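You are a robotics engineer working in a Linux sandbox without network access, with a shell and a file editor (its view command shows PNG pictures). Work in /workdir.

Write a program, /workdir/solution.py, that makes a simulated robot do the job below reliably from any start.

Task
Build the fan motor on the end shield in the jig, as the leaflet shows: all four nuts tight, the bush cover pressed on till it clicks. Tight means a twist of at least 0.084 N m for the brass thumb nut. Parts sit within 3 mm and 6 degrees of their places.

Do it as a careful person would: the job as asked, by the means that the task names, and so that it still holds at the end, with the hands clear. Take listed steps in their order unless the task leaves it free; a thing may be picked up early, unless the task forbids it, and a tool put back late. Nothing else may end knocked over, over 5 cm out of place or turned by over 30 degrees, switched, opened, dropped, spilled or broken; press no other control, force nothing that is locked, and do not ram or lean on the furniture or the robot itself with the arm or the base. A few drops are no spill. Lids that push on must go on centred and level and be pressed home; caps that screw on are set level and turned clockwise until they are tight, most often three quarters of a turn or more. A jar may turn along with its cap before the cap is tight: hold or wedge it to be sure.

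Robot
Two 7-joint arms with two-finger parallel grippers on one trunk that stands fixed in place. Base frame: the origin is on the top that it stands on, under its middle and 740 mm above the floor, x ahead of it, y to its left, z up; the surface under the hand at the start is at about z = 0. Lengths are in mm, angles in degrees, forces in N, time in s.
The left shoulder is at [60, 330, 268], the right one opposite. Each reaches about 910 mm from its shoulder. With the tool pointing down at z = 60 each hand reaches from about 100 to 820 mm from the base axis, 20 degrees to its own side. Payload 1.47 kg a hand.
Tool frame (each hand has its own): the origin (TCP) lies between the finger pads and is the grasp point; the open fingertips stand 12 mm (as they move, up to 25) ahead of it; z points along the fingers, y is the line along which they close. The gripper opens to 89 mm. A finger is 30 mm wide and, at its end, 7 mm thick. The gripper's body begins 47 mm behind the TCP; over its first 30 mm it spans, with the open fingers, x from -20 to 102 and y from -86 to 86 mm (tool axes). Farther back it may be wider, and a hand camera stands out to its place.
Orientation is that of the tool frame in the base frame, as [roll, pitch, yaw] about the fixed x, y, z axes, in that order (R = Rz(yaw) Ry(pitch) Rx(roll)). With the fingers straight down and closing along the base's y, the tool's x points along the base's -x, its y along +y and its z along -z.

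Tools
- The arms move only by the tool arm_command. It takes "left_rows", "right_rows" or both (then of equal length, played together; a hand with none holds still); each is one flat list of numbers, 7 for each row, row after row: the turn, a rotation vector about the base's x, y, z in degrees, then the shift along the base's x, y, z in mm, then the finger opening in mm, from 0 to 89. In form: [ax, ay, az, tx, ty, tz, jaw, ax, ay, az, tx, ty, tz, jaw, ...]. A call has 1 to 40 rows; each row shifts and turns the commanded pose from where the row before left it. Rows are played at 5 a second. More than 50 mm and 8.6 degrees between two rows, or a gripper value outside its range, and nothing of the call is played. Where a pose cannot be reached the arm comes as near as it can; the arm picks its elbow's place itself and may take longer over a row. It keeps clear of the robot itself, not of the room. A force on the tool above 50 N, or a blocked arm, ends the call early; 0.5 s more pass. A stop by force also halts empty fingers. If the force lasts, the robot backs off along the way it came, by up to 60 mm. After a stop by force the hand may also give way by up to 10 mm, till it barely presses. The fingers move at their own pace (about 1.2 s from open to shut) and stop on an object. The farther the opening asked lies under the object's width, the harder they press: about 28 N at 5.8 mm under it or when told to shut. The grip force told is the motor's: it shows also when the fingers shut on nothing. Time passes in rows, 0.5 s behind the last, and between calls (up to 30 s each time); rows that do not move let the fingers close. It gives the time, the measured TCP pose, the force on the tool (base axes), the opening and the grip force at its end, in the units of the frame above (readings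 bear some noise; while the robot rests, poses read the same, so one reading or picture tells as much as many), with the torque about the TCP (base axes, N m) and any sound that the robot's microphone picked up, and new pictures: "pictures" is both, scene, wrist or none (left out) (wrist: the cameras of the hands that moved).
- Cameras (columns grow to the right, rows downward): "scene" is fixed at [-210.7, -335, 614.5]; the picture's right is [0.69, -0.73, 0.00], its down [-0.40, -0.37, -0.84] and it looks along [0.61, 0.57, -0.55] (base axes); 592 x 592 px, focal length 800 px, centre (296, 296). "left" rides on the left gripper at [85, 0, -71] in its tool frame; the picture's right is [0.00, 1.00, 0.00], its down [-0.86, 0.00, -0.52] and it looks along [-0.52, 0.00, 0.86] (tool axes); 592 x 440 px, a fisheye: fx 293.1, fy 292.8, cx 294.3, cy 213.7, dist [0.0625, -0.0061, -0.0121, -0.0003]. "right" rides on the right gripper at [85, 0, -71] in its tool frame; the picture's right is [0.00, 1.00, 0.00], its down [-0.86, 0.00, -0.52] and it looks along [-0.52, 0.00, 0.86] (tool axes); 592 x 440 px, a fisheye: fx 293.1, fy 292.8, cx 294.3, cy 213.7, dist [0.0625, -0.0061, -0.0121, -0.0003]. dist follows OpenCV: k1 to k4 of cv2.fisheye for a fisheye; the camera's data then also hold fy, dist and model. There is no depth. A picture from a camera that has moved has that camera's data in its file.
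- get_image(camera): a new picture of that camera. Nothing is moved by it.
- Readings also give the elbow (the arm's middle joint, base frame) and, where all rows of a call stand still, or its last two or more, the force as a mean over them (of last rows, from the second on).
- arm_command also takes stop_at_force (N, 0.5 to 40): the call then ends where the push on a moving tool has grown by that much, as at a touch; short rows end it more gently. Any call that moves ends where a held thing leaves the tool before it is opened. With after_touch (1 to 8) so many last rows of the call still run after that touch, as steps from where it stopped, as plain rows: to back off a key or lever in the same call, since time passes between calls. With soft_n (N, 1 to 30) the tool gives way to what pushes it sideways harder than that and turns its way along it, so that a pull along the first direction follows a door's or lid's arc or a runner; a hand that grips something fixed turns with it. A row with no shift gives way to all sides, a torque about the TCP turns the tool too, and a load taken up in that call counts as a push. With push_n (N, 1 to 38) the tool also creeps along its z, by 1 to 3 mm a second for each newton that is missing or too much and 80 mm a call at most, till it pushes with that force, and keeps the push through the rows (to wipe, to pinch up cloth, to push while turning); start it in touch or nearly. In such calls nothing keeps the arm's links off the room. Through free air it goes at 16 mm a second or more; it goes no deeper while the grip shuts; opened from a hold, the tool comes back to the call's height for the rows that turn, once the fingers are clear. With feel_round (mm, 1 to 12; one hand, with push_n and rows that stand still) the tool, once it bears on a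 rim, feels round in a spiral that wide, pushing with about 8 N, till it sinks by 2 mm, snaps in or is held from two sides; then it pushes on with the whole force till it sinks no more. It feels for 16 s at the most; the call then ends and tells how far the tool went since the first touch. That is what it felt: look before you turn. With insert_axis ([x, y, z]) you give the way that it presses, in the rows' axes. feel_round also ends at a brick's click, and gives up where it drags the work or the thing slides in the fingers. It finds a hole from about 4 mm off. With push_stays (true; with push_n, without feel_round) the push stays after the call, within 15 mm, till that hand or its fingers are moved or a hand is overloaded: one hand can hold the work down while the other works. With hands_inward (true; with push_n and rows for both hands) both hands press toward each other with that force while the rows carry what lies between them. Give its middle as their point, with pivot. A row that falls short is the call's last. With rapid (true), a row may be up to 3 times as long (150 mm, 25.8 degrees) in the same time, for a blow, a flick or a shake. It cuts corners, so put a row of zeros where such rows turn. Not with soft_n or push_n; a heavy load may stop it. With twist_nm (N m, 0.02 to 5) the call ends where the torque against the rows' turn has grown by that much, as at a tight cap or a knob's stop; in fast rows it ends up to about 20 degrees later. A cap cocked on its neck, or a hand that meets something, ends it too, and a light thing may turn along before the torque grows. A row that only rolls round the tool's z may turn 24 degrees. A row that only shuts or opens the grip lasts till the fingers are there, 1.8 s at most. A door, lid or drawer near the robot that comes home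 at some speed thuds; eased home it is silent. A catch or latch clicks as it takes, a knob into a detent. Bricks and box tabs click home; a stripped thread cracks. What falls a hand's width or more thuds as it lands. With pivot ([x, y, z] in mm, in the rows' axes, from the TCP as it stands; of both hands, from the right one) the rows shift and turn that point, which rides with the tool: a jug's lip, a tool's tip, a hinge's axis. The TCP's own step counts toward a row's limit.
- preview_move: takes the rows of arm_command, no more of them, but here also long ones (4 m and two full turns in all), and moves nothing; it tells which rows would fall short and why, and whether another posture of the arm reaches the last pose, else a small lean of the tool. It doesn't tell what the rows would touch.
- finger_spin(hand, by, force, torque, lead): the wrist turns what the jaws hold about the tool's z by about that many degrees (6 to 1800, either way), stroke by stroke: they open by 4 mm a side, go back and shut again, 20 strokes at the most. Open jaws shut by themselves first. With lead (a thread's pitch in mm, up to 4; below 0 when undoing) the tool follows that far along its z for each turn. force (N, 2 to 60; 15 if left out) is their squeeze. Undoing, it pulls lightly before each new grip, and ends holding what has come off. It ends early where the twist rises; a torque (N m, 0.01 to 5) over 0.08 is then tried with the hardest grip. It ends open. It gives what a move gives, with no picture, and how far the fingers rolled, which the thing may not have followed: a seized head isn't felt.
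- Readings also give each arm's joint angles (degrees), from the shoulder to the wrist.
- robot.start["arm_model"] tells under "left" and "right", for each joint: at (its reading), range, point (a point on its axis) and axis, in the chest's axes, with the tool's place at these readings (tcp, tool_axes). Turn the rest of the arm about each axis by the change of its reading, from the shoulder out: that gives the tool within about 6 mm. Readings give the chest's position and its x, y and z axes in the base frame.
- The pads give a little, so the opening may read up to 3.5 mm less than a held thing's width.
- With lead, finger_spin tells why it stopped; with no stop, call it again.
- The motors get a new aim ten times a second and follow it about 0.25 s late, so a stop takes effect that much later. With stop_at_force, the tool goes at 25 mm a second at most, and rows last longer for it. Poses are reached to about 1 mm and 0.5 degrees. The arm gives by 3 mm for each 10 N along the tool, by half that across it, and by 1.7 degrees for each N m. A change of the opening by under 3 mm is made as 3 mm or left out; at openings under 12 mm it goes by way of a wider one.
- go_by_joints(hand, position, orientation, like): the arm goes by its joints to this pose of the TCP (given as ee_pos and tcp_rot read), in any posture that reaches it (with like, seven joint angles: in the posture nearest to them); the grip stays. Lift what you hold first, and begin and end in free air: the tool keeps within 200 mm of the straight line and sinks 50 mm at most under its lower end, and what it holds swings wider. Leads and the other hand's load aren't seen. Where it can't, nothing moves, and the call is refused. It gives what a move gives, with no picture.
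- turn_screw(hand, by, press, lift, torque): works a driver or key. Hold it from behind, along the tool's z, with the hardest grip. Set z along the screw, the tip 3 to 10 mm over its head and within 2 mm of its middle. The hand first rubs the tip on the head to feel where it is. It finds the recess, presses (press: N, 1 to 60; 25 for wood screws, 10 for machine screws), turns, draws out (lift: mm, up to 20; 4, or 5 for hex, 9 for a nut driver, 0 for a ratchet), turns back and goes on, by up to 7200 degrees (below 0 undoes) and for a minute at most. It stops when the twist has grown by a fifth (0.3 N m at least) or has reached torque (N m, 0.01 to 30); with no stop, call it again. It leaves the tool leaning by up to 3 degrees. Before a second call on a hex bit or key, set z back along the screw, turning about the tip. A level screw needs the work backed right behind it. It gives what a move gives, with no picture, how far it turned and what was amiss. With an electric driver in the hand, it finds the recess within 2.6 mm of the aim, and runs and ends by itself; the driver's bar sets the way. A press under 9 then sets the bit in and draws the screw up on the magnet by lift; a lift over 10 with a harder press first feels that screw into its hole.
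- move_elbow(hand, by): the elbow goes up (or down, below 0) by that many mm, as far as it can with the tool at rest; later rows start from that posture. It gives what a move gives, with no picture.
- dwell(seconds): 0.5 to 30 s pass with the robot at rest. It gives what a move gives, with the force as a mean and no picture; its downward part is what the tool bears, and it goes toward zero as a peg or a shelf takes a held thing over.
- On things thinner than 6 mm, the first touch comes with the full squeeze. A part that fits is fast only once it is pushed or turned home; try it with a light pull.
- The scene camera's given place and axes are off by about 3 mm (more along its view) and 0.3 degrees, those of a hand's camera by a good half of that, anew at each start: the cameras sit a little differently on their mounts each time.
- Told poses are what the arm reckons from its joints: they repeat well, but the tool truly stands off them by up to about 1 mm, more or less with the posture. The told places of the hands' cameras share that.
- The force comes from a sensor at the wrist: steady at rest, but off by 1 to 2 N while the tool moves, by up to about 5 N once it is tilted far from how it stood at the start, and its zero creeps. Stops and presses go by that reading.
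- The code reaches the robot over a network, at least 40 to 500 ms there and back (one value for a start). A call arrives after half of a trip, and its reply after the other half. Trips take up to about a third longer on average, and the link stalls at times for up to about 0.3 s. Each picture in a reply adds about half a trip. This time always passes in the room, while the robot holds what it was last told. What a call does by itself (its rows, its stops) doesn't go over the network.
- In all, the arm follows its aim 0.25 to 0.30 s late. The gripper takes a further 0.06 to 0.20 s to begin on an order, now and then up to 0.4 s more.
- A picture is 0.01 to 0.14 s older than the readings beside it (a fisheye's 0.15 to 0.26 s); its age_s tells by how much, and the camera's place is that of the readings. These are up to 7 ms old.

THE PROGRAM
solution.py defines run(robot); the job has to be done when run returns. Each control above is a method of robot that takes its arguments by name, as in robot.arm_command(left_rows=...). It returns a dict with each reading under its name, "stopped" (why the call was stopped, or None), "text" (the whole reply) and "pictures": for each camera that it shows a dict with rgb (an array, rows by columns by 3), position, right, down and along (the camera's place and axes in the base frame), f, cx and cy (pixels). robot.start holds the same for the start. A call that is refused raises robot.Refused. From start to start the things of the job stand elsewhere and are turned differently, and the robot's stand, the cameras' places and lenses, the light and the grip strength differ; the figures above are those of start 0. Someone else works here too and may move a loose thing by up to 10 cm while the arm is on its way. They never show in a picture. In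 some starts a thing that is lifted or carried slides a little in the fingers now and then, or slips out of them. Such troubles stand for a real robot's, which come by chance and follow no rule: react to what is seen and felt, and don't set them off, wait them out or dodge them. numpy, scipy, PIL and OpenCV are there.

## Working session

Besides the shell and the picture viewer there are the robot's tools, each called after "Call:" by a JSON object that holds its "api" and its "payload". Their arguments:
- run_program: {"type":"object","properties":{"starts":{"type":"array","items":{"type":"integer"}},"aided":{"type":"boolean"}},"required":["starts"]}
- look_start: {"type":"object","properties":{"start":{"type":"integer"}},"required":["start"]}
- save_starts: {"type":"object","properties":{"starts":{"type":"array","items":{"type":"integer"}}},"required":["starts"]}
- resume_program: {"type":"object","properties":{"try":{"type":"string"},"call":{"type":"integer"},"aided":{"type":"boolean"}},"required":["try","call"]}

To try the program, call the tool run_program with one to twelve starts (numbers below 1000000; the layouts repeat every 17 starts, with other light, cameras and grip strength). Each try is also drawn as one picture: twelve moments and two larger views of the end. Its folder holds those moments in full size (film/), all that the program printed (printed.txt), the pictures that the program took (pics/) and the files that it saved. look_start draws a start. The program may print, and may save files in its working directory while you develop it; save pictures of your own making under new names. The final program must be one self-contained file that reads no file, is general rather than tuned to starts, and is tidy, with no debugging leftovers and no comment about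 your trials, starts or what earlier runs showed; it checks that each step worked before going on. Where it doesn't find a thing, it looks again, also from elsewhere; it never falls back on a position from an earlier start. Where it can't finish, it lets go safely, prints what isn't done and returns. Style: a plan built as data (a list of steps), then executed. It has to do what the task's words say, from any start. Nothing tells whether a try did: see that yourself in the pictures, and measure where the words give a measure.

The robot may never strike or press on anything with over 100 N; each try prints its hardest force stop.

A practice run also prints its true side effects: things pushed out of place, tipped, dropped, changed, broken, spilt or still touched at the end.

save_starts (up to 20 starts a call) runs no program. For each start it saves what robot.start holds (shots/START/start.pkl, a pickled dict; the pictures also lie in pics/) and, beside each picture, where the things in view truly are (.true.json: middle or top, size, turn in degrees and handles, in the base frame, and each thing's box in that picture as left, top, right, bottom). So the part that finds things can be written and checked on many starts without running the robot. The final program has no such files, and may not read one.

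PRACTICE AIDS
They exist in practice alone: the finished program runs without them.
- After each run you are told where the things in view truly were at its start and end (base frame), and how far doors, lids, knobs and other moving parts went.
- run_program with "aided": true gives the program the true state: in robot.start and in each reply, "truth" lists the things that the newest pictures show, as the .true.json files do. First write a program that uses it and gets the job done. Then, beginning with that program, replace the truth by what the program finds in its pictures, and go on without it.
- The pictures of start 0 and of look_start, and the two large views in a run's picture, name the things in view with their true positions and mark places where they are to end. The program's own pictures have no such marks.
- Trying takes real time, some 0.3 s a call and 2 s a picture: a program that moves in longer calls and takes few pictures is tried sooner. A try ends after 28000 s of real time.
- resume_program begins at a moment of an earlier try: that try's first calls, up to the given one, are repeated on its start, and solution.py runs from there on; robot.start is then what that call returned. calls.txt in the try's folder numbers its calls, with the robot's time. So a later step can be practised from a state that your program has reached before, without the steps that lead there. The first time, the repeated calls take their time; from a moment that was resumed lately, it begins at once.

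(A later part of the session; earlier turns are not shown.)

Call:
{"api": "run_program", "payload": {"starts": [751,752,753,754,755,756,757,758,759,760,761,762]}}

```text
start 751: the program ran to its end; ended at 1859 s after 815 calls; force stops 0; side effects: none; picture: runs/054_start751/film.png
truly, at the start (base frame, mm): bronze bush middle [418.0, 159.0, 7.0], turned -42.0 degrees; felt oil ring middle [370.0, 489.0, 23.0], turned -97.0 degrees; bronze bush middle [175.0, 231.0, 7.0], turned -97.0 degrees; felt oil ring middle [370.0, 434.0, 23.0], turned -90.0 degrees; wound stator middle [462.0, 530.0, 21.0], turned 55.0 degrees; cage rotor middle [310.0, 473.0, 50.0], turned 69.0 degrees; blue spacer middle [416.0, 230.0, 6.0], turned -9.0 degrees; red fibre washer middle [370.0, 379.0, 22.0], turned -90.0 degrees; front end shield middle [238.0, 379.0, 13.0], turned -115.0 degrees; white shaft collar middle [259.0, 80.0, 8.0], turned 109.0 degrees; box capacitor middle [253.0, 33.0, 16.0], turned 31.0 degrees; brass thumb nut middle [393.0, 318.0, 7.0], turned -94.0 degrees; brass thumb nut middle [303.0, 86.0, 7.0], turned -172.0 degrees; brass thumb nut middle [102.0, 183.0, 7.0], turned -143.0 degrees; brass thumb nut middle [387.0, 67.0, 7.0], turned -97.0 degrees; black bush cover middle [396.0, -84.0, 8.0], turned 48.0 degrees
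truly, at the end (base frame, mm): felt oil ring middle [370.0, 489.0, 23.0], turned -97.0 degrees; bronze bush middle [175.0, 231.0, 7.0], turned -97.0 degrees; wound stator middle [250.0, 214.0, 52.0], turned -1.0 degrees; cage rotor middle [251.0, 215.0, 76.0], turned 38.0 degrees; front end shield middle [250.0, 214.0, 76.0], turned -90.0 degrees; white shaft collar middle [259.0, 80.0, 8.0], turned 109.0 degrees; box capacitor middle [296.0, 214.0, 40.0], turned 89.0 degrees; brass thumb nut middle [227.0, 191.0, 92.0], turned 132.0 degrees; brass thumb nut middle [273.0, 191.0, 92.0], turned 136.0 degrees; brass thumb nut middle [273.0, 237.0, 92.0], turned -16.0 degrees; brass thumb nut middle [227.0, 237.0, 92.0], turned 18.0 degrees; black bush cover middle [396.0, -84.0, 8.0], turned 48.0 degrees; parts bin middle [530.0, -530.0, 63.0], turned -88.0 degrees
Trying again: the bush is out of reach.
Trying again: the bush is out of reach.
Trying again: the bush is out of reach.
Trying again: the bush is out of reach.
Trying again: the bush is out of reach.
Trying again: the bush is out of reach.
Trying again: the bush is out of reach.
Trying again: the bush is out of reach.
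Trying again: the bush is out of reach.
Stopped: the bush is out of reach. Not fitted: bush, felt ring, cover, collar.

start 752: the program ran to its end; ended at 1743 s after 769 calls; force stops 0; side effects: none; picture: runs/054_start752/film.png
truly, at the start (base frame, mm): bronze bush middle [273.0, -5.0, 7.0], turned -133.0 degrees; felt oil ring middle [607.0, 297.0, 23.0], turned -135.0 degrees; bronze bush middle [209.0, 166.0, 7.0], turned -156.0 degrees; felt oil ring middle [568.0, 258.0, 23.0], turned -135.0 degrees; wound stator middle [506.0, 472.0, 21.0], turned 52.0 degrees; cage rotor middle [420.0, 327.0, 16.0], turned 135.0 degrees; blue spacer middle [459.0, 154.0, 6.0], turned -65.0 degrees; red fibre washer middle [530.0, 219.0, 22.0], turned -135.0 degrees; front end shield middle [62.0, 179.0, 13.0], turned 89.0 degrees; white shaft collar middle [242.0, -52.0, 8.0], turned -75.0 degrees; box capacitor middle [198.0, 76.0, 16.0], turned -178.0 degrees; brass thumb nut middle [476.0, 252.0, 7.0], turned -118.0 degrees; brass thumb nut middle [234.0, 227.0, 7.0], turned -22.0 degrees; brass thumb nut middle [372.0, 299.0, 7.0], turned -13.0 degrees; brass thumb nut middle [168.0, -112.0, 7.0], turned -21.0 degrees; black bush cover middle [416.0, 116.0, 8.0], turned -31.0 degrees
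truly, at the end (base frame, mm): wound stator middle [328.0, 186.0, 52.0], turned -45.0 degrees; cage rotor middle [328.0, 187.0, 76.0], turned 106.0 degrees; front end shield middle [328.0, 187.0, 76.0], turned 135.0 degrees; white shaft collar middle [328.0, 187.0, 109.0], turned -31.0 degrees; box capacitor middle [360.0, 154.0, 40.0], turned -135.0 degrees; brass thumb nut middle [328.0, 219.0, 92.0], turned 71.0 degrees; brass thumb nut middle [295.0, 187.0, 92.0], turned 59.0 degrees; brass thumb nut middle [360.0, 187.0, 92.0], turned -89.0 degrees; brass thumb nut middle [328.0, 154.0, 92.0], turned 72.0 degrees; black bush cover middle [328.0, 187.0, 92.0], turned -61.0 degrees; fan motor leaflet middle [487.0, -43.0, 133.0], turned -141.0 degrees
Trying again: the nut has slipped.

start 753: the program ran to its end; ended at 1695 s after 738 calls; force stops 0; side effects: none; picture: runs/054_start753/film.png
truly, at the start (base frame, mm): bronze bush middle [197.0, 215.0, 7.0], turned 33.0 degrees; felt oil ring middle [607.0, 297.0, 23.0], turned -135.0 degrees; bronze bush middle [627.0, 440.0, 7.0], turned -36.0 degrees; felt oil ring middle [568.0, 258.0, 23.0], turned -135.0 degrees; wound stator middle [255.0, 329.0, 21.0], turned 17.0 degrees; cage rotor middle [480.0, 141.0, 50.0], turned -92.0 degrees; blue spacer middle [552.0, 489.0, 6.0], turned 67.0 degrees; red fibre washer middle [530.0, 219.0, 22.0], turned -135.0 degrees; front end shield middle [172.0, 68.0, 13.0], turned 59.0 degrees; white shaft collar middle [366.0, 79.0, 8.0], turned 50.0 degrees; box capacitor middle [300.0, -7.0, 16.0], turned -82.0 degrees; brass thumb nut middle [386.0, 269.0, 7.0], turned 110.0 degrees; brass thumb nut middle [120.0, 31.0, 7.0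], turned -150.0 degrees; brass thumb nut middle [143.0, -90.0, 7.0], turned 62.0 degrees; brass thumb nut middle [271.0, -64.0, 7.0], turned -167.0 degrees; black bush cover middle [379.0, 20.0, 8.0], turned -9.0 degrees
truly, at the end (base frame, mm): wound stator middle [329.0, 187.0, 52.0], turned -45.0 degrees; cage rotor middle [328.0, 187.0, 76.0], turned -102.0 degrees; front end shield middle [329.0, 188.0, 76.0], turned 45.0 degrees; white shaft collar middle [329.0, 187.0, 109.0], turned 50.0 degrees; box capacitor middle [361.0, 154.0, 40.0], turned 45.0 degrees; brass thumb nut middle [296.0, 187.0, 92.0], turned 90.0 degrees; brass thumb nut middle [328.0, 220.0, 92.0], turned 89.0 degrees; brass thumb nut middle [328.0, 155.0, 92.0], turned 20.0 degrees; brass thumb nut middle [361.0, 187.0, 92.0], turned 75.0 degrees; black bush cover middle [329.0, 188.0, 92.0], turned -54.0 degrees; fan motor leaflet middle [531.0, -51.0, 133.0], turned -131.0 degrees

start 754: the program ran to its end; ended at 1901 s after 771 calls; force stops 0; side effects: none; picture: runs/054_start754/film.png
truly, at the start (base frame, mm): bronze bush middle [246.0, 181.0, 7.0], turned 135.0 degrees; felt oil ring middle [320.0, 339.0, 23.0], turned -90.0 degrees; bronze bush middle [-37.0, 288.0, 7.0], turned -179.0 degrees; felt oil ring middle [320.0, 284.0, 23.0], turned -90.0 degrees; wound stator middle [287.0, 442.0, 21.0], turned -37.0 degrees; cage rotor middle [-4.0, 102.0, 50.0], turned 7.0 degrees; blue spacer middle [203.0, 186.0, 6.0], turned -71.0 degrees; red fibre washer middle [320.0, 229.0, 22.0], turned -90.0 degrees; front end shield middle [129.0, -58.0, 13.0], turned -83.0 degrees; white shaft collar middle [333.0, -43.0, 8.0], turned 19.0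 degrees; box capacitor middle [58.0, 89.0, 16.0], turned 138.0 degrees; brass thumb nut middle [165.0, -322.0, 7.0], turned 144.0 degrees; brass thumb nut middle [287.0, -161.0, 7.0], turned 94.0 degrees; brass thumb nut middle [150.0, 189.0, 7.0], turned 145.0 degrees; brass thumb nut middle [245.0, -139.0, 7.0], turned -129.0 degrees; black bush cover middle [398.0, -236.0, 8.0], turned -165.0 degrees
truly, at the end (base frame, mm): felt oil ring middle [200.0, 64.0, 92.0], turned 167.0 degrees; bronze bush middle [200.0, 63.0, 91.0], turned -164.0 degrees; wound stator middle [200.0, 64.0, 52.0], turned -90.0 degrees; cage rotor middle [200.0, 64.0, 76.0], turned -20.0 degrees; front end shield middle [200.0, 64.0, 76.0], turned -180.0 degrees; white shaft collar middle [199.0, 64.0, 109.0], turned 65.0 degrees; box capacitor middle [246.0, 65.0, 40.0], turned 91.0 degrees; brass thumb nut middle [223.0, 41.0, 92.0], turned -51.0 degrees; brass thumb nut middle [177.0, 87.0, 92.0], turned -98.0 degrees; brass thumb nut middle [177.0, 41.0, 92.0], turned -88.0 degrees; brass thumb nut middle [223.0, 87.0, 92.0], turned -2.0 degrees; black bush cover middle [200.0, 64.0, 92.0], turned -90.0 degrees; parts bin middle [480.0, -680.0, 63.0], turned -88.0 degrees

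start 755: the program ran to its end; ended at 2049 s after 873 calls; force stops 1, the hardest at 66 N; side effects: none; picture: runs/054_start755/film.png
truly, at the start (base frame, mm): bronze bush middle [246.0, 417.0, 7.0], turned 166.0 degrees; felt oil ring middle [420.0, 439.0, 23.0], turned -90.0 degrees; bronze bush middle [268.0, 9.0, 7.0], turned 23.0 degrees; felt oil ring middle [420.0, 384.0, 23.0], turned -90.0 degrees; wound stator middle [427.0, 62.0, 21.0], turned -81.0 degrees; cage rotor middle [289.0, 375.0, 50.0], turned 83.0 degrees; blue spacer middle [438.0, 536.0, 6.0], turned 16.0 degrees; red fibre washer middle [420.0, 329.0, 22.0], turned -90.0 degrees; front end shield middle [203.0, 264.0, 13.0], turned -100.0 degrees; white shaft collar middle [317.0, -34.0, 8.0], turned 126.0 degrees; box capacitor middle [370.0, -11.0, 16.0], turned -77.0 degrees; brass thumb nut middle [400.0, 203.0, 7.0], turned 30.0 degrees; brass thumb nut middle [199.0, -216.0, 7.0], turned 101.0 degrees; brass thumb nut middle [537.0, -90.0, 7.0], turned -115.0 degrees; brass thumb nut middle [217.0, 37.0, 7.0], turned -149.0 degrees; black bush cover middle [155.0, 189.0, 8.0], turned 25.0 degrees
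truly, at the end (base frame, mm): wound stator middle [301.0, 164.0, 52.0], turned -1.0 degrees; cage rotor middle [301.0, 164.0, 76.0], turned 68.0 degrees; front end shield middle [301.0, 164.0, 76.0], turned -91.0 degrees; white shaft collar middle [301.0, 164.0, 109.0], turned -174.0 degrees; box capacitor middle [347.0, 163.0, 40.0], turned 90.0 degrees; brass thumb nut middle [323.0, 187.0, 92.0], turned -112.0 degrees; brass thumb nut middle [323.0, 141.0, 92.0], turned -144.0 degrees; brass thumb nut middle [277.0, 187.0, 92.0], turned -88.0 degrees; brass thumb nut middle [277.0, 141.0, 92.0], turned -31.0 degrees; black bush cover middle [301.0, 164.0, 92.0], turned -119.0 degrees
Taking it anew: the felt ring has slipped.
Trying again: the stator has slipped.
Trying again: the cover has slipped.

start 756: the program ran to its end; ended at 1674 s after 688 calls; force stops 0; side effects: none; picture: runs/054_start756/film.png
truly, at the start (base frame, mm): bronze bush middle [565.0, 163.0, 7.0], turned 138.0 degrees; felt oil ring middle [607.0, 297.0, 23.0], turned -135.0 degrees; bronze bush middle [476.0, 264.0, 7.0], turned -154.0 degrees; felt oil ring middle [568.0, 258.0, 23.0], turned -135.0 degrees; wound stator middle [309.0, 362.0, 21.0], turned -53.0 degrees; cage rotor middle [416.0, 99.0, 50.0], turned -107.0 degrees; blue spacer middle [535.0, 299.0, 6.0], turned -13.0 degrees; red fibre washer middle [530.0, 219.0, 22.0], turned -135.0 degrees; front end shield middle [161.0, 270.0, 13.0], turned -78.0 degrees; white shaft collar middle [306.0, -152.0, 8.0], turned -108.0 degrees; box capacitor middle [254.0, 9.0, 16.0], turned -161.0 degrees; brass thumb nut middle [272.0, 278.0, 7.0], turned -178.0 degrees; brass thumb nut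 middle [418.0, 5.0, 7.0], turned -69.0 degrees; brass thumb nut middle [316.0, -64.0, 7.0], turned 110.0 degrees; brass thumb nut middle [202.0, 15.0, 7.0], turned 79.0 degrees; black bush cover middle [94.0, 85.0, 8.0], turned -5.0 degrees
truly, at the end (base frame, mm): wound stator middle [328.0, 188.0, 52.0], turned -135.0 degrees; cage rotor middle [329.0, 188.0, 76.0], turned -123.0 degrees; front end shield middle [329.0, 187.0, 76.0], turned -135.0 degrees; white shaft collar middle [329.0, 187.0, 109.0], turned -109.0 degrees; box capacitor middle [360.0, 155.0, 40.0], turned -135.0 degrees; brass thumb nut middle [295.0, 187.0, 92.0], turned 84.0 degrees; brass thumb nut middle [328.0, 220.0, 92.0], turned -51.0 degrees; brass thumb nut middle [328.0, 155.0, 92.0], turned 37.0 degrees; brass thumb nut middle [361.0, 188.0, 92.0], turned 47.0 degrees; black bush cover middle [329.0, 187.0, 92.0], turned -19.0 degrees; fan motor leaflet middle [570.0, -37.0, 133.0], turned -134.0 degrees
Trying again: the left arm does not get there.

start 757: the program ran to its end; ended at 1949 s after 798 calls; force stops 0; side effects: none; picture: runs/054_start757/film.png
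truly, at the start (base frame, mm): bronze bush middle [202.0, 56.0, 7.0], turned 166.0 degrees; felt oil ring middle [420.0, 339.0, 23.0], turned -90.0 degrees; bronze bush middle [355.0, 173.0, 7.0], turned -159.0 degrees; felt oil ring middle [421.0, 284.0, 23.0], turned -71.0 degrees; wound stator middle [134.0, 167.0, 21.0], turned 43.0 degrees; cage rotor middle [404.0, 268.0, 15.0], turned 53.0 degrees; blue spacer middle [459.0, 311.0, 6.0], turned 149.0 degrees; red fibre washer middle [420.0, 229.0, 22.0], turned -90.0 degrees; front end shield middle [213.0, -58.0, 13.0], turned -96.0 degrees; white shaft collar middle [455.0, -303.0, 8.0], turned 147.0 degrees; box capacitor middle [439.0, 61.0, 16.0], turned 21.0 degrees; brass thumb nut middle [345.0, -131.0, 7.0], turned -3.0 degrees; brass thumb nut middle [457.0, -45.0, 7.0], turned 23.0 degrees; brass thumb nut middle [411.0, 107.0, 7.0], turned 11.0 degrees; brass thumb nut middle [398.0, -151.0, 7.0], turned -12.0 degrees; black bush cover middle [386.0, -246.0, 8.0], turned -145.0 degrees
truly, at the end (base frame, mm): felt oil ring middle [300.0, 64.0, 92.0], turned -164.0 degrees; bronze bush middle [299.0, 64.0, 90.0], turned 138.0 degrees; wound stator middle [300.0, 64.0, 52.0], turned -90.0 degrees; cage rotor middle [300.0, 64.0, 76.0], turned -79.0 degrees; front end shield middle [300.0, 64.0, 76.0], turned -90.0 degrees; white shaft collar middle [300.0, 65.0, 109.0], turned -123.0 degrees; box capacitor middle [346.0, 64.0, 40.0], turned 90.0 degrees; brass thumb nut middle [277.0, 87.0, 92.0], turned -132.0 degrees; brass thumb nut middle [323.0, 87.0, 92.0], turned -118.0 degrees; brass thumb nut middle [277.0, 41.0, 92.0], turned -145.0 degrees; brass thumb nut middle [323.0, 41.0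, 92.0], turned -177.0 degrees; black bush cover middle [300.0, 64.0, 92.0], turned -70.0 degrees
Trying again: the nut has slipped.

start 758: the program ran to its end; ended at 2096 s after 993 calls; force stops 0; side effects: none; picture: runs/054_start758/film.png
truly, at the start (base frame, mm): bronze bush middle [258.0, 213.0, 7.0], turned 141.0 degrees; felt oil ring middle [370.0, 389.0, 23.0], turned -90.0 degrees; bronze bush middle [425.0, 495.0, 7.0], turned 166.0 degrees; felt oil ring middle [370.0, 334.0, 23.0], turned -90.0 degrees; wound stator middle [302.0, 289.0, 21.0], turned 6.0 degrees; cage rotor middle [406.0, 71.0, 15.0], turned -88.0 degrees; blue spacer middle [156.0, 164.0, 6.0], turned 138.0 degrees; red fibre washer middle [370.0, 279.0, 22.0], turned -90.0 degrees; front end shield middle [194.0, -53.0, 13.0], turned -34.0 degrees; white shaft collar middle [112.0, 151.0, 8.0], turned -64.0 degrees; box capacitor middle [271.0, -23.0, 16.0], turned 17.0 degrees; brass thumb nut middle [314.0, -41.0, 7.0], turned -113.0 degrees; brass thumb nut middle [67.0, 105.0, 7.0], turned -117.0 degrees; brass thumb nut middle [357.0, 120.0, 7.0], turned -170.0 degrees; brass thumb nut middle [433.0, -17.0, 7.0], turned 124.0 degrees; black bush cover middle [384.0, -170.0, 8.0], turned -140.0 degrees
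truly, at the end (base frame, mm): wound stator middle [250.0, 114.0, 52.0], turned 0.0 degrees; cage rotor middle [250.0, 114.0, 76.0], turned -41.0 degrees; blue spacer middle [249.0, 114.0, 70.0], turned 104.0 degrees; front end shield middle [250.0, 114.0, 76.0], turned -90.0 degrees; white shaft collar middle [249.0, 114.0, 109.0], turned -48.0 degrees; box capacitor middle [296.0, 114.0, 40.0], turned 89.0 degrees; brass thumb nut middle [273.0, 137.0, 92.0], turned -28.0 degrees; brass thumb nut middle [227.0, 137.0, 92.0], turned -149.0 degrees; brass thumb nut middle [227.0, 91.0, 92.0], turned 24.0 degrees; brass thumb nut middle [273.0, 91.0, 92.0], turned -35.0 degrees; black bush cover middle [250.0, 114.0, 92.0], turned -78.0 degrees
Trying again: the felt ring has slipped.

start 759: the program ran to its end; ended at 1742 s after 704 calls; force stops 0; side effects: none; picture: runs/054_start759/film.png
truly, at the start (base frame, mm): bronze bush middle [422.0, 437.0, 7.0], turned -122.0 degrees; felt oil ring middle [607.0, 297.0, 23.0], turned -135.0 degrees; bronze bush middle [466.0, 262.0, 7.0], turned 128.0 degrees; felt oil ring middle [568.0, 258.0, 23.0], turned -135.0 degrees; wound stator middle [363.0, 394.0, 21.0], turned -122.0 degrees; cage rotor middle [307.0, 329.0, 50.0], turned 155.0 degrees; blue spacer middle [277.0, 94.0, 6.0], turned -139.0 degrees; red fibre washer middle [530.0, 219.0, 22.0], turned -135.0 degrees; front end shield middle [245.0, -11.0, 13.0], turned -89.0 degrees; white shaft collar middle [200.0, -79.0, 8.0], turned -126.0 degrees; box capacitor middle [108.0, 46.0, 16.0], turned 52.0 degrees; brass thumb nut middle [376.0, 60.0, 7.0], turned -73.0 degrees; brass thumb nut middle [283.0, 53.0, 7.0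], turned -169.0 degrees; brass thumb nut middle [436.0, 206.0, 7.0], turned 58.0 degrees; brass thumb nut middle [114.0, -95.0, 7.0], turned 122.0 degrees; black bush cover middle [185.0, 204.0, 8.0], turned 23.0 degrees
truly, at the end (base frame, mm): wound stator middle [328.0, 187.0, 52.0], turned 135.0 degrees; cage rotor middle [329.0, 187.0, 76.0], turned 105.0 degrees; front end shield middle [329.0, 187.0, 76.0], turned -45.0 degrees; white shaft collar middle [329.0, 187.0, 109.0], turned -94.0 degrees; box capacitor middle [361.0, 155.0, 40.0], turned 45.0 degrees; brass thumb nut middle [328.0, 220.0, 92.0], turned 54.0 degrees; brass thumb nut middle [361.0, 187.0, 92.0], turned 48.0 degrees; brass thumb nut middle [296.0, 187.0, 92.0], turned 86.0 degrees; brass thumb nut middle [328.0, 155.0, 92.0], turned -59.0 degrees; black bush cover middle [329.0, 187.0, 92.0], turned 24.0 degrees; fan motor leaflet middle [538.0, -55.0, 133.0], turned -133.0 degrees

start 760: the program ran to its end; ended at 1706 s after 648 calls; force stops 0; side effects: none; picture: runs/054_start760/film.png
truly, at the start (base frame, mm): bronze bush middle [190.0, 250.0, 7.0], turned 83.0 degrees; felt oil ring middle [420.0, 339.0, 23.0], turned -90.0 degrees; bronze bush middle [369.0, 177.0, 7.0], turned 144.0 degrees; felt oil ring middle [420.0, 284.0, 23.0], turned -90.0 degrees; wound stator middle [194.0, 388.0, 21.0], turned 149.0 degrees; cage rotor middle [436.0, 63.0, 50.0], turned -82.0 degrees; blue spacer middle [310.0, 409.0, 6.0], turned -161.0 degrees; red fibre washer middle [420.0, 229.0, 22.0], turned -90.0 degrees; front end shield middle [185.0, 79.0, 13.0], turned -63.0 degrees; white shaft collar middle [458.0, -114.0, 8.0], turned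 62.0 degrees; box capacitor middle [266.0, 234.0, 16.0], turned 142.0 degrees; brass thumb nut middle [293.0, -55.0, 7.0], turned 27.0 degrees; brass thumb nut middle [416.0, 129.0, 7.0], turned -5.0 degrees; brass thumb nut middle [485.0, -45.0, 7.0], turned -40.0 degrees; brass thumb nut middle [387.0, -201.0, 7.0], turned -165.0 degrees; black bush cover middle [251.0, -114.0, 8.0], turned 92.0 degrees
truly, at the end (base frame, mm): bronze bush middle [300.0, 64.0, 90.0], turned 73.0 degrees; felt oil ring middle [300.0, 64.0, 92.0], turned -172.0 degrees; wound stator middle [300.0, 63.0, 52.0], turned 90.0 degrees; cage rotor middle [300.0, 64.0, 76.0], turned -142.0 degrees; front end shield middle [300.0, 63.0, 76.0], turned 1.0 degrees; white shaft collar middle [300.0, 64.0, 109.0], turned 122.0 degrees; box capacitor middle [346.0, 64.0, 40.0], turned 90.0 degrees; brass thumb nut middle [277.0, 41.0, 92.0], turned 8.0 degrees; brass thumb nut middle [323.0, 87.0, 92.0], turned -18.0 degrees; brass thumb nut middle [277.0, 87.0, 92.0], turned -37.0 degrees; brass thumb nut middle [323.0, 41.0, 92.0], turned -52.0 degrees; black bush cover middle [300.0, 63.0, 92.0], turned 62.0 degrees

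start 761: the program ran to its end; ended at 1774 s after 746 calls; force stops 0; side effects: none; picture: runs/054_start761/film.png
truly, at the start (base frame, mm): bronze bush middle [266.0, -133.0, 7.0], turned -35.0 degrees; felt oil ring middle [369.0, 289.0, 23.0], turned -97.0 degrees; bronze bush middle [100.0, 256.0, 7.0], turned 40.0 degrees; felt oil ring middle [370.0, 234.0, 23.0], turned -90.0 degrees; wound stator middle [503.0, 302.0, 21.0], turned -174.0 degrees; cage rotor middle [217.0, 346.0, 50.0], turned -96.0 degrees; blue spacer middle [309.0, 180.0, 6.0], turned 159.0 degrees; red fibre washer middle [370.0, 179.0, 22.0], turned -90.0 degrees; front end shield middle [228.0, 181.0, 13.0], turned -114.0 degrees; white shaft collar middle [358.0, 4.0, 8.0], turned -91.0 degrees; box capacitor middle [212.0, -164.0, 16.0], turned -52.0 degrees; brass thumb nut middle [83.0, 177.0, 7.0], turned -58.0 degrees; brass thumb nut middle [281.0, -278.0, 7.0], turned -30.0 degrees; brass thumb nut middle [306.0, -203.0, 7.0], turned 135.0 degrees; brass thumb nut middle [220.0, 115.0, 7.0], turned 70.0 degrees; black bush cover middle [379.0, -361.0, 8.0], turned 72.0 degrees
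truly, at the end (base frame, mm): felt oil ring middle [250.0, 15.0, 92.0], turned 165.0 degrees; bronze bush middle [250.0, 15.0, 91.0], turned 155.0 degrees; wound stator middle [250.0, 14.0, 52.0], turned 180.0 degrees; cage rotor middle [250.0, 15.0, 76.0], turned 174.0 degrees; front end shield middle [250.0, 14.0, 76.0], turned -90.0 degrees; white shaft collar middle [250.0, 15.0, 109.0], turned -16.0 degrees; box capacitor middle [297.0, 15.0, 40.0], turned -90.0 degrees; brass thumb nut middle [227.0, 37.0, 92.0], turned -87.0 degrees; brass thumb nut middle [273.0, -9.0, 92.0], turned -40.0 degrees; brass thumb nut middle [273.0, 37.0, 92.0], turned -25.0 degrees; brass thumb nut middle [227.0, -9.0, 92.0], turned -46.0 degrees; black bush cover middle [250.0, 14.0, 92.0], turned 164.0 degrees

start 762: the program ran to its end; ended at 1686 s after 716 calls; force stops 0; side effects: none; picture: runs/054_start762/film.png
truly, at the start (base frame, mm): bronze bush middle [364.0, 326.0, 7.0], turned -151.0 degrees; felt oil ring middle [607.0, 297.0, 23.0], turned -135.0 degrees; bronze bush middle [419.0, 100.0, 7.0], turned 74.0 degrees; felt oil ring middle [568.0, 258.0, 23.0], turned -135.0 degrees; wound stator middle [211.0, 104.0, 21.0], turned -100.0 degrees; cage rotor middle [471.0, 419.0, 50.0], turned 71.0 degrees; blue spacer middle [419.0, 287.0, 6.0], turned 16.0 degrees; red fibre washer middle [530.0, 219.0, 22.0], turned -135.0 degrees; front end shield middle [164.0, -39.0, 13.0], turned 64.0 degrees; white shaft collar middle [311.0, 67.0, 8.0], turned 118.0 degrees; box capacitor middle [224.0, -138.0, 16.0], turned -79.0 degrees; brass thumb nut middle [206.0, 197.0, 7.0], turned 99.0 degrees; brass thumb nut middle [266.0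, 355.0, 7.0], turned 101.0 degrees; brass thumb nut middle [304.0, -53.0, 7.0], turned -43.0 degrees; brass thumb nut middle [75.0, -26.0, 7.0], turned 88.0 degrees; black bush cover middle [130.0, 64.0, 8.0], turned 107.0 degrees
truly, at the end (base frame, mm): wound stator middle [329.0, 187.0, 52.0], turned -44.0 degrees; cage rotor middle [329.0, 187.0, 76.0], turned 11.0 degrees; front end shield middle [328.0, 187.0, 76.0], turned 135.0 degrees; white shaft collar middle [328.0, 187.0, 109.0], turned -167.0 degrees; box capacitor middle [361.0, 154.0, 40.0], turned 45.0 degrees; brass thumb nut middle [296.0, 187.0, 92.0], turned 69.0 degrees; brass thumb nut middle [361.0, 187.0, 92.0], turned 88.0 degrees; brass thumb nut middle [328.0, 220.0, 92.0], turned -40.0 degrees; brass thumb nut middle [328.0, 155.0, 92.0], turned -5.0 degrees; black bush cover middle [328.0, 187.0, 92.0], turned 92.0 degrees; fan motor leaflet middle [548.0, -20.0, 133.0], turned -133.0 degrees
```

```bash
cd /workdir && cmp solution.py dev/solution_054.py && cmp solution.py runs/054_start762/solution.py && echo "on disk = tested"; ls runs/054_start752/film; python3 - <<'E'
from PIL import Image, ImageDraw
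import glob
W=Image.new('RGB',(4*480,3*360),'white')
for i,s in enumerate(range(751,763)):
    im=Image.open(f'runs/054_start{s}/film.png').convert('RGB')
    if i==0: print(im.size)
    f=sorted(glob.glob(f'runs/054_start{s}/pics/*_left.png')+glob.glob(f'runs/054_start{s}/pics/*_right.png'))[-1]
    m=Image.open(f).convert('RGB').resize((480,357)); ImageDraw.Draw(m).text((5,5),f'{s} {f.split("/")[-1]}',fill='yellow'); W.paste(m,(480*(i%4),360*(i//4)))
W.save('/tmp/ends.png')
E
grep -n -i "force\b\|stop" runs/054_start755/calls.txt | grep -vi "stop_at_force" | cut -c1-260 | head; for s in $(seq 751 762); do echo "$s: $(sort runs/054_start$s/printed.txt | uniq -c | tr '\n' ';' | cut -c1-250)"; done
```

```text
on disk = tested
00_0s.png
01_33s.png
02_108s.png
03_158s.png
04_229s.png
05_327s.png
06_506s.png
07_694s.png
08_978s.png
09_1195s.png
10_1534s.png
11_1743s.png
(1280, 1000)
751:       1 Stopped: the bush is out of reach. Not fitted: bush, felt ring, cover, collar.;      9 Trying again: the bush is out of reach.;
752:       1 Trying again: the nut has slipped.;
753: 
754: 
755:       1 Taking it anew: the felt ring has slipped.;      1 Trying again: the cover has slipped.;      1 Trying again: the stator has slipped.;
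756:       1 Trying again: the left arm does not get there.;
757:       1 Trying again: the nut has slipped.;
758:       1 Trying again: the felt ring has slipped.;
759: 
760: 
761: 
762: 
```

View /tmp/ends.png

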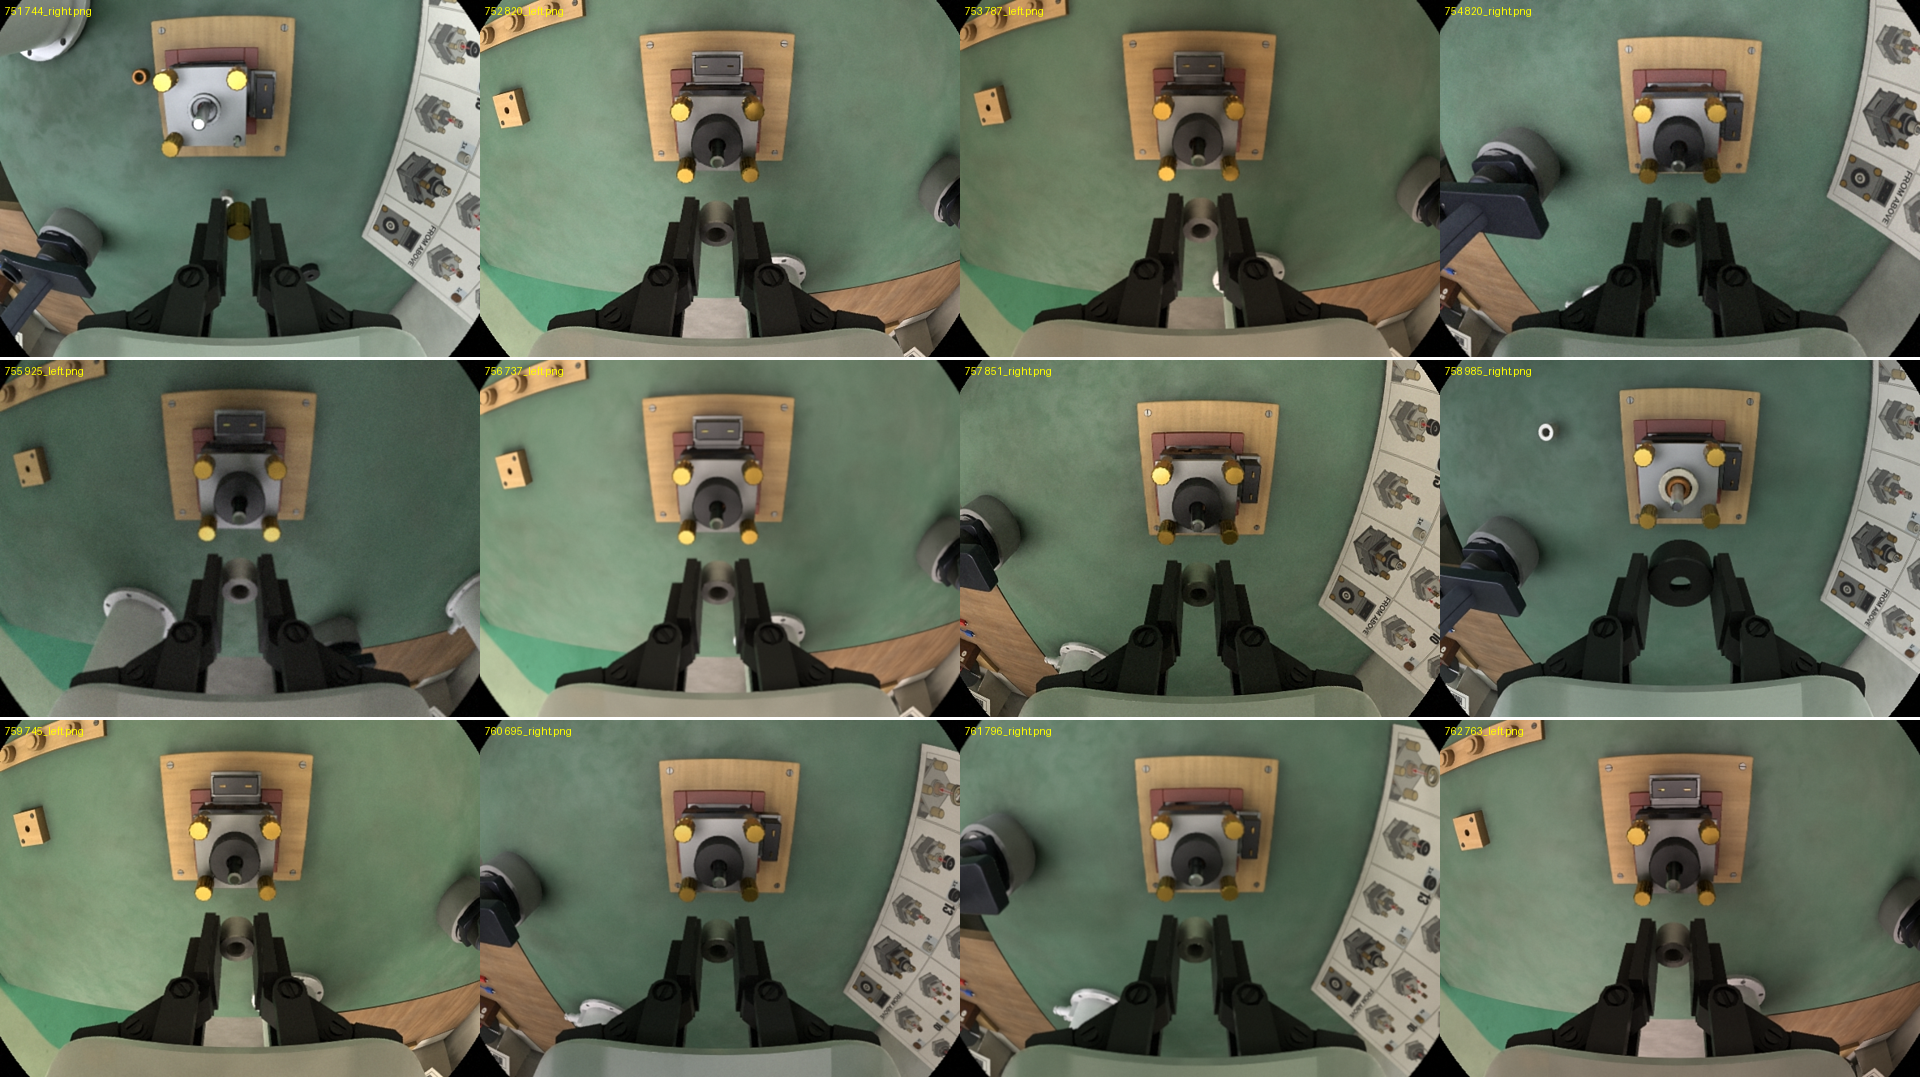

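View /workdir/runs/054_start751/film.png

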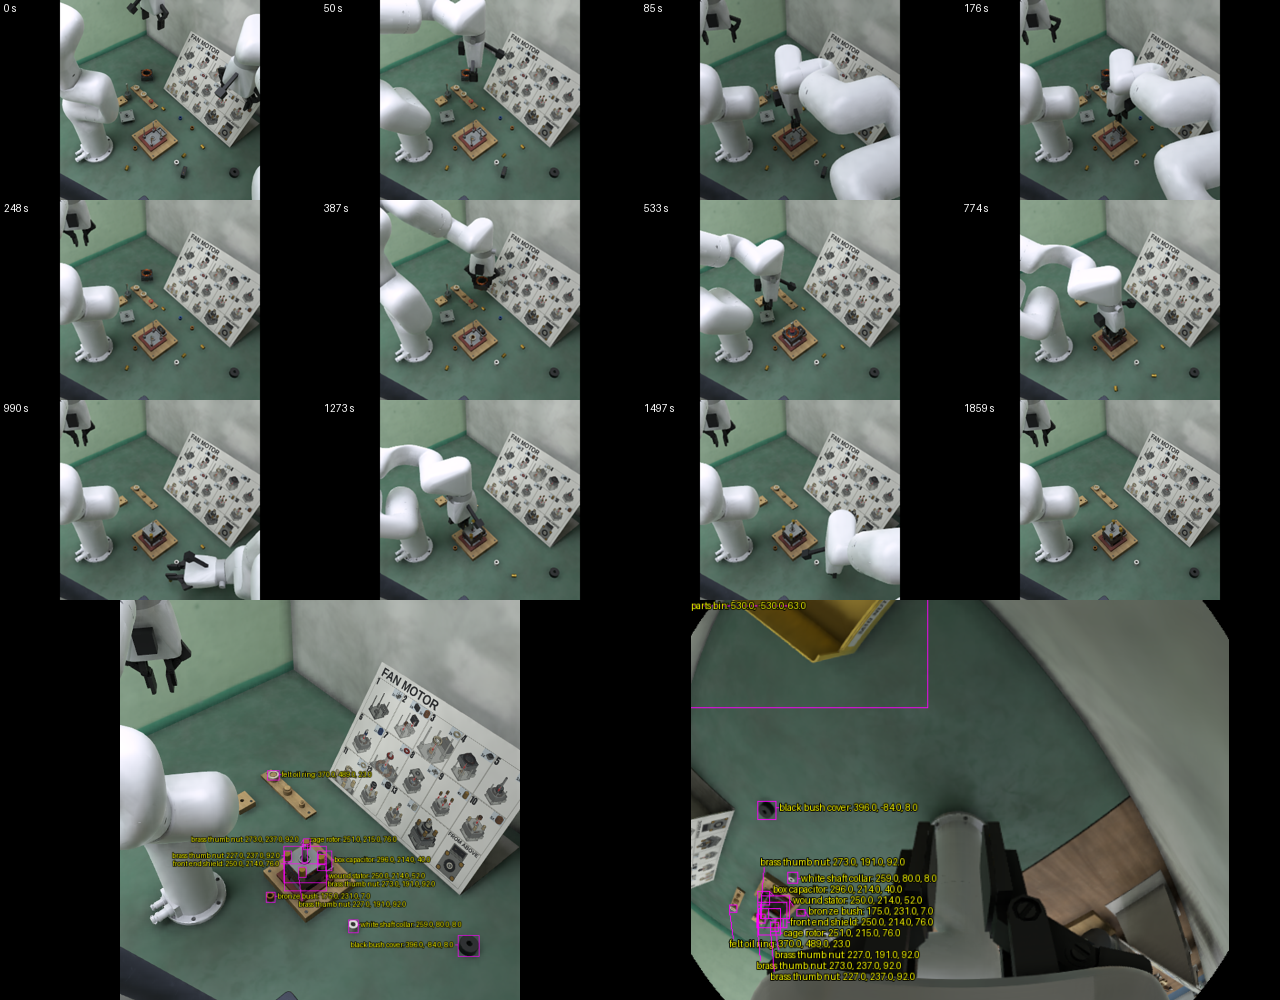

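View /workdir/runs/054_start755/film.png

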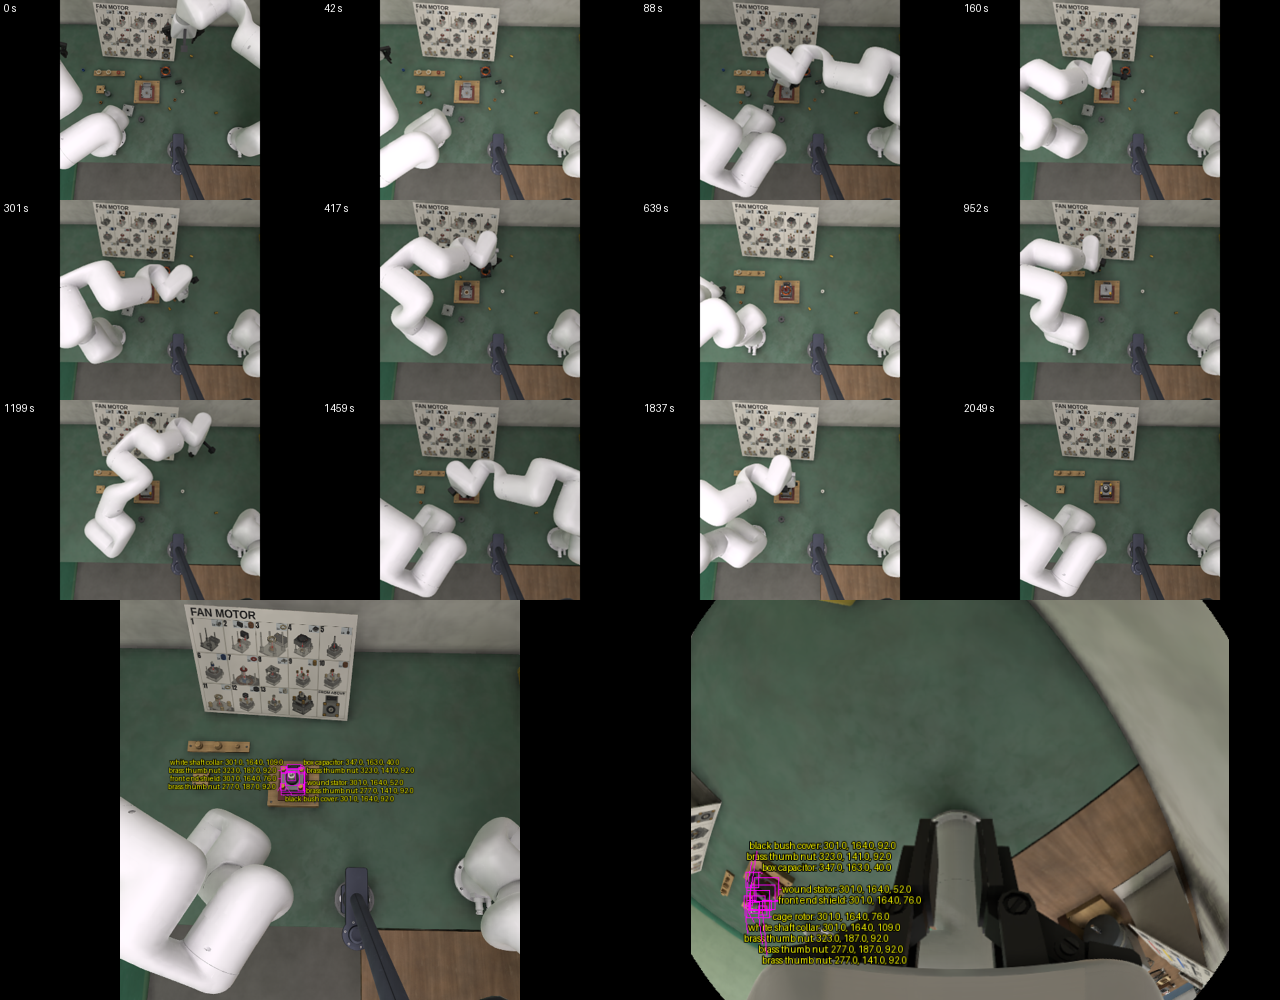

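```bash
cd /workdir && head -c 600 runs/054_start755/calls.txt; echo; echo ...; grep -n -i "stopped\|blocked\| 66" runs/054_start755/calls.txt | cut -c1-220 | head -12; echo; awk '{print $NF}' runs/054_start755/calls.txt | sort | uniq -c | sort -rn | head -5; python3 -m pyflakes solution.py 2>/dev/null; grep -nE "open\(|pickle|truth|imread|imwrite|np\.load|np\.save|debug" solution.py
```

```text
1 1.1 s arm_command
2 4.7 s go_by_joints
3 5.7 s arm_command
4 9.4 s go_by_joints
5 11.3 s go_by_joints
6 12.4 s arm_command
7 14.5 s go_by_joints
8 15.6 s arm_command
9 17.7 s go_by_joints
10 18.8 s arm_command
11 20.8 s go_by_joints
12 22.0 s arm_command
13 31.5 s preview_move
14 32.9 s go_by_joints
15 34.6 s go_by_joints
16 36.4 s go_by_joints
17 36.6 s preview_move
18 37.9 s go_by_joints
19 39.9 s go_by_joints
20 40.1 s preview_move
21 40.3 s preview_move
22 41.9 s go_by_joints
23 43.1 s go_by_joints
24 44.2 s arm_command
25 44.5 s preview_move
26 44.7 s preview_move
27 45.9 s go_by_joints
...
323:323 662.4 s arm_command
324:324 662.8 s preview_move
325:325 663.0 s preview_move
326:326 664.5 s arm_command
327:327 664.7 s preview_move
328:328 666.2 s go_by_joints
329:329 667.1 s arm_command
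330:330 668.3 s arm_command

    449 arm_command
    212 go_by_joints
    199 preview_move
     11 finger_spin
      2 move_elbow
```

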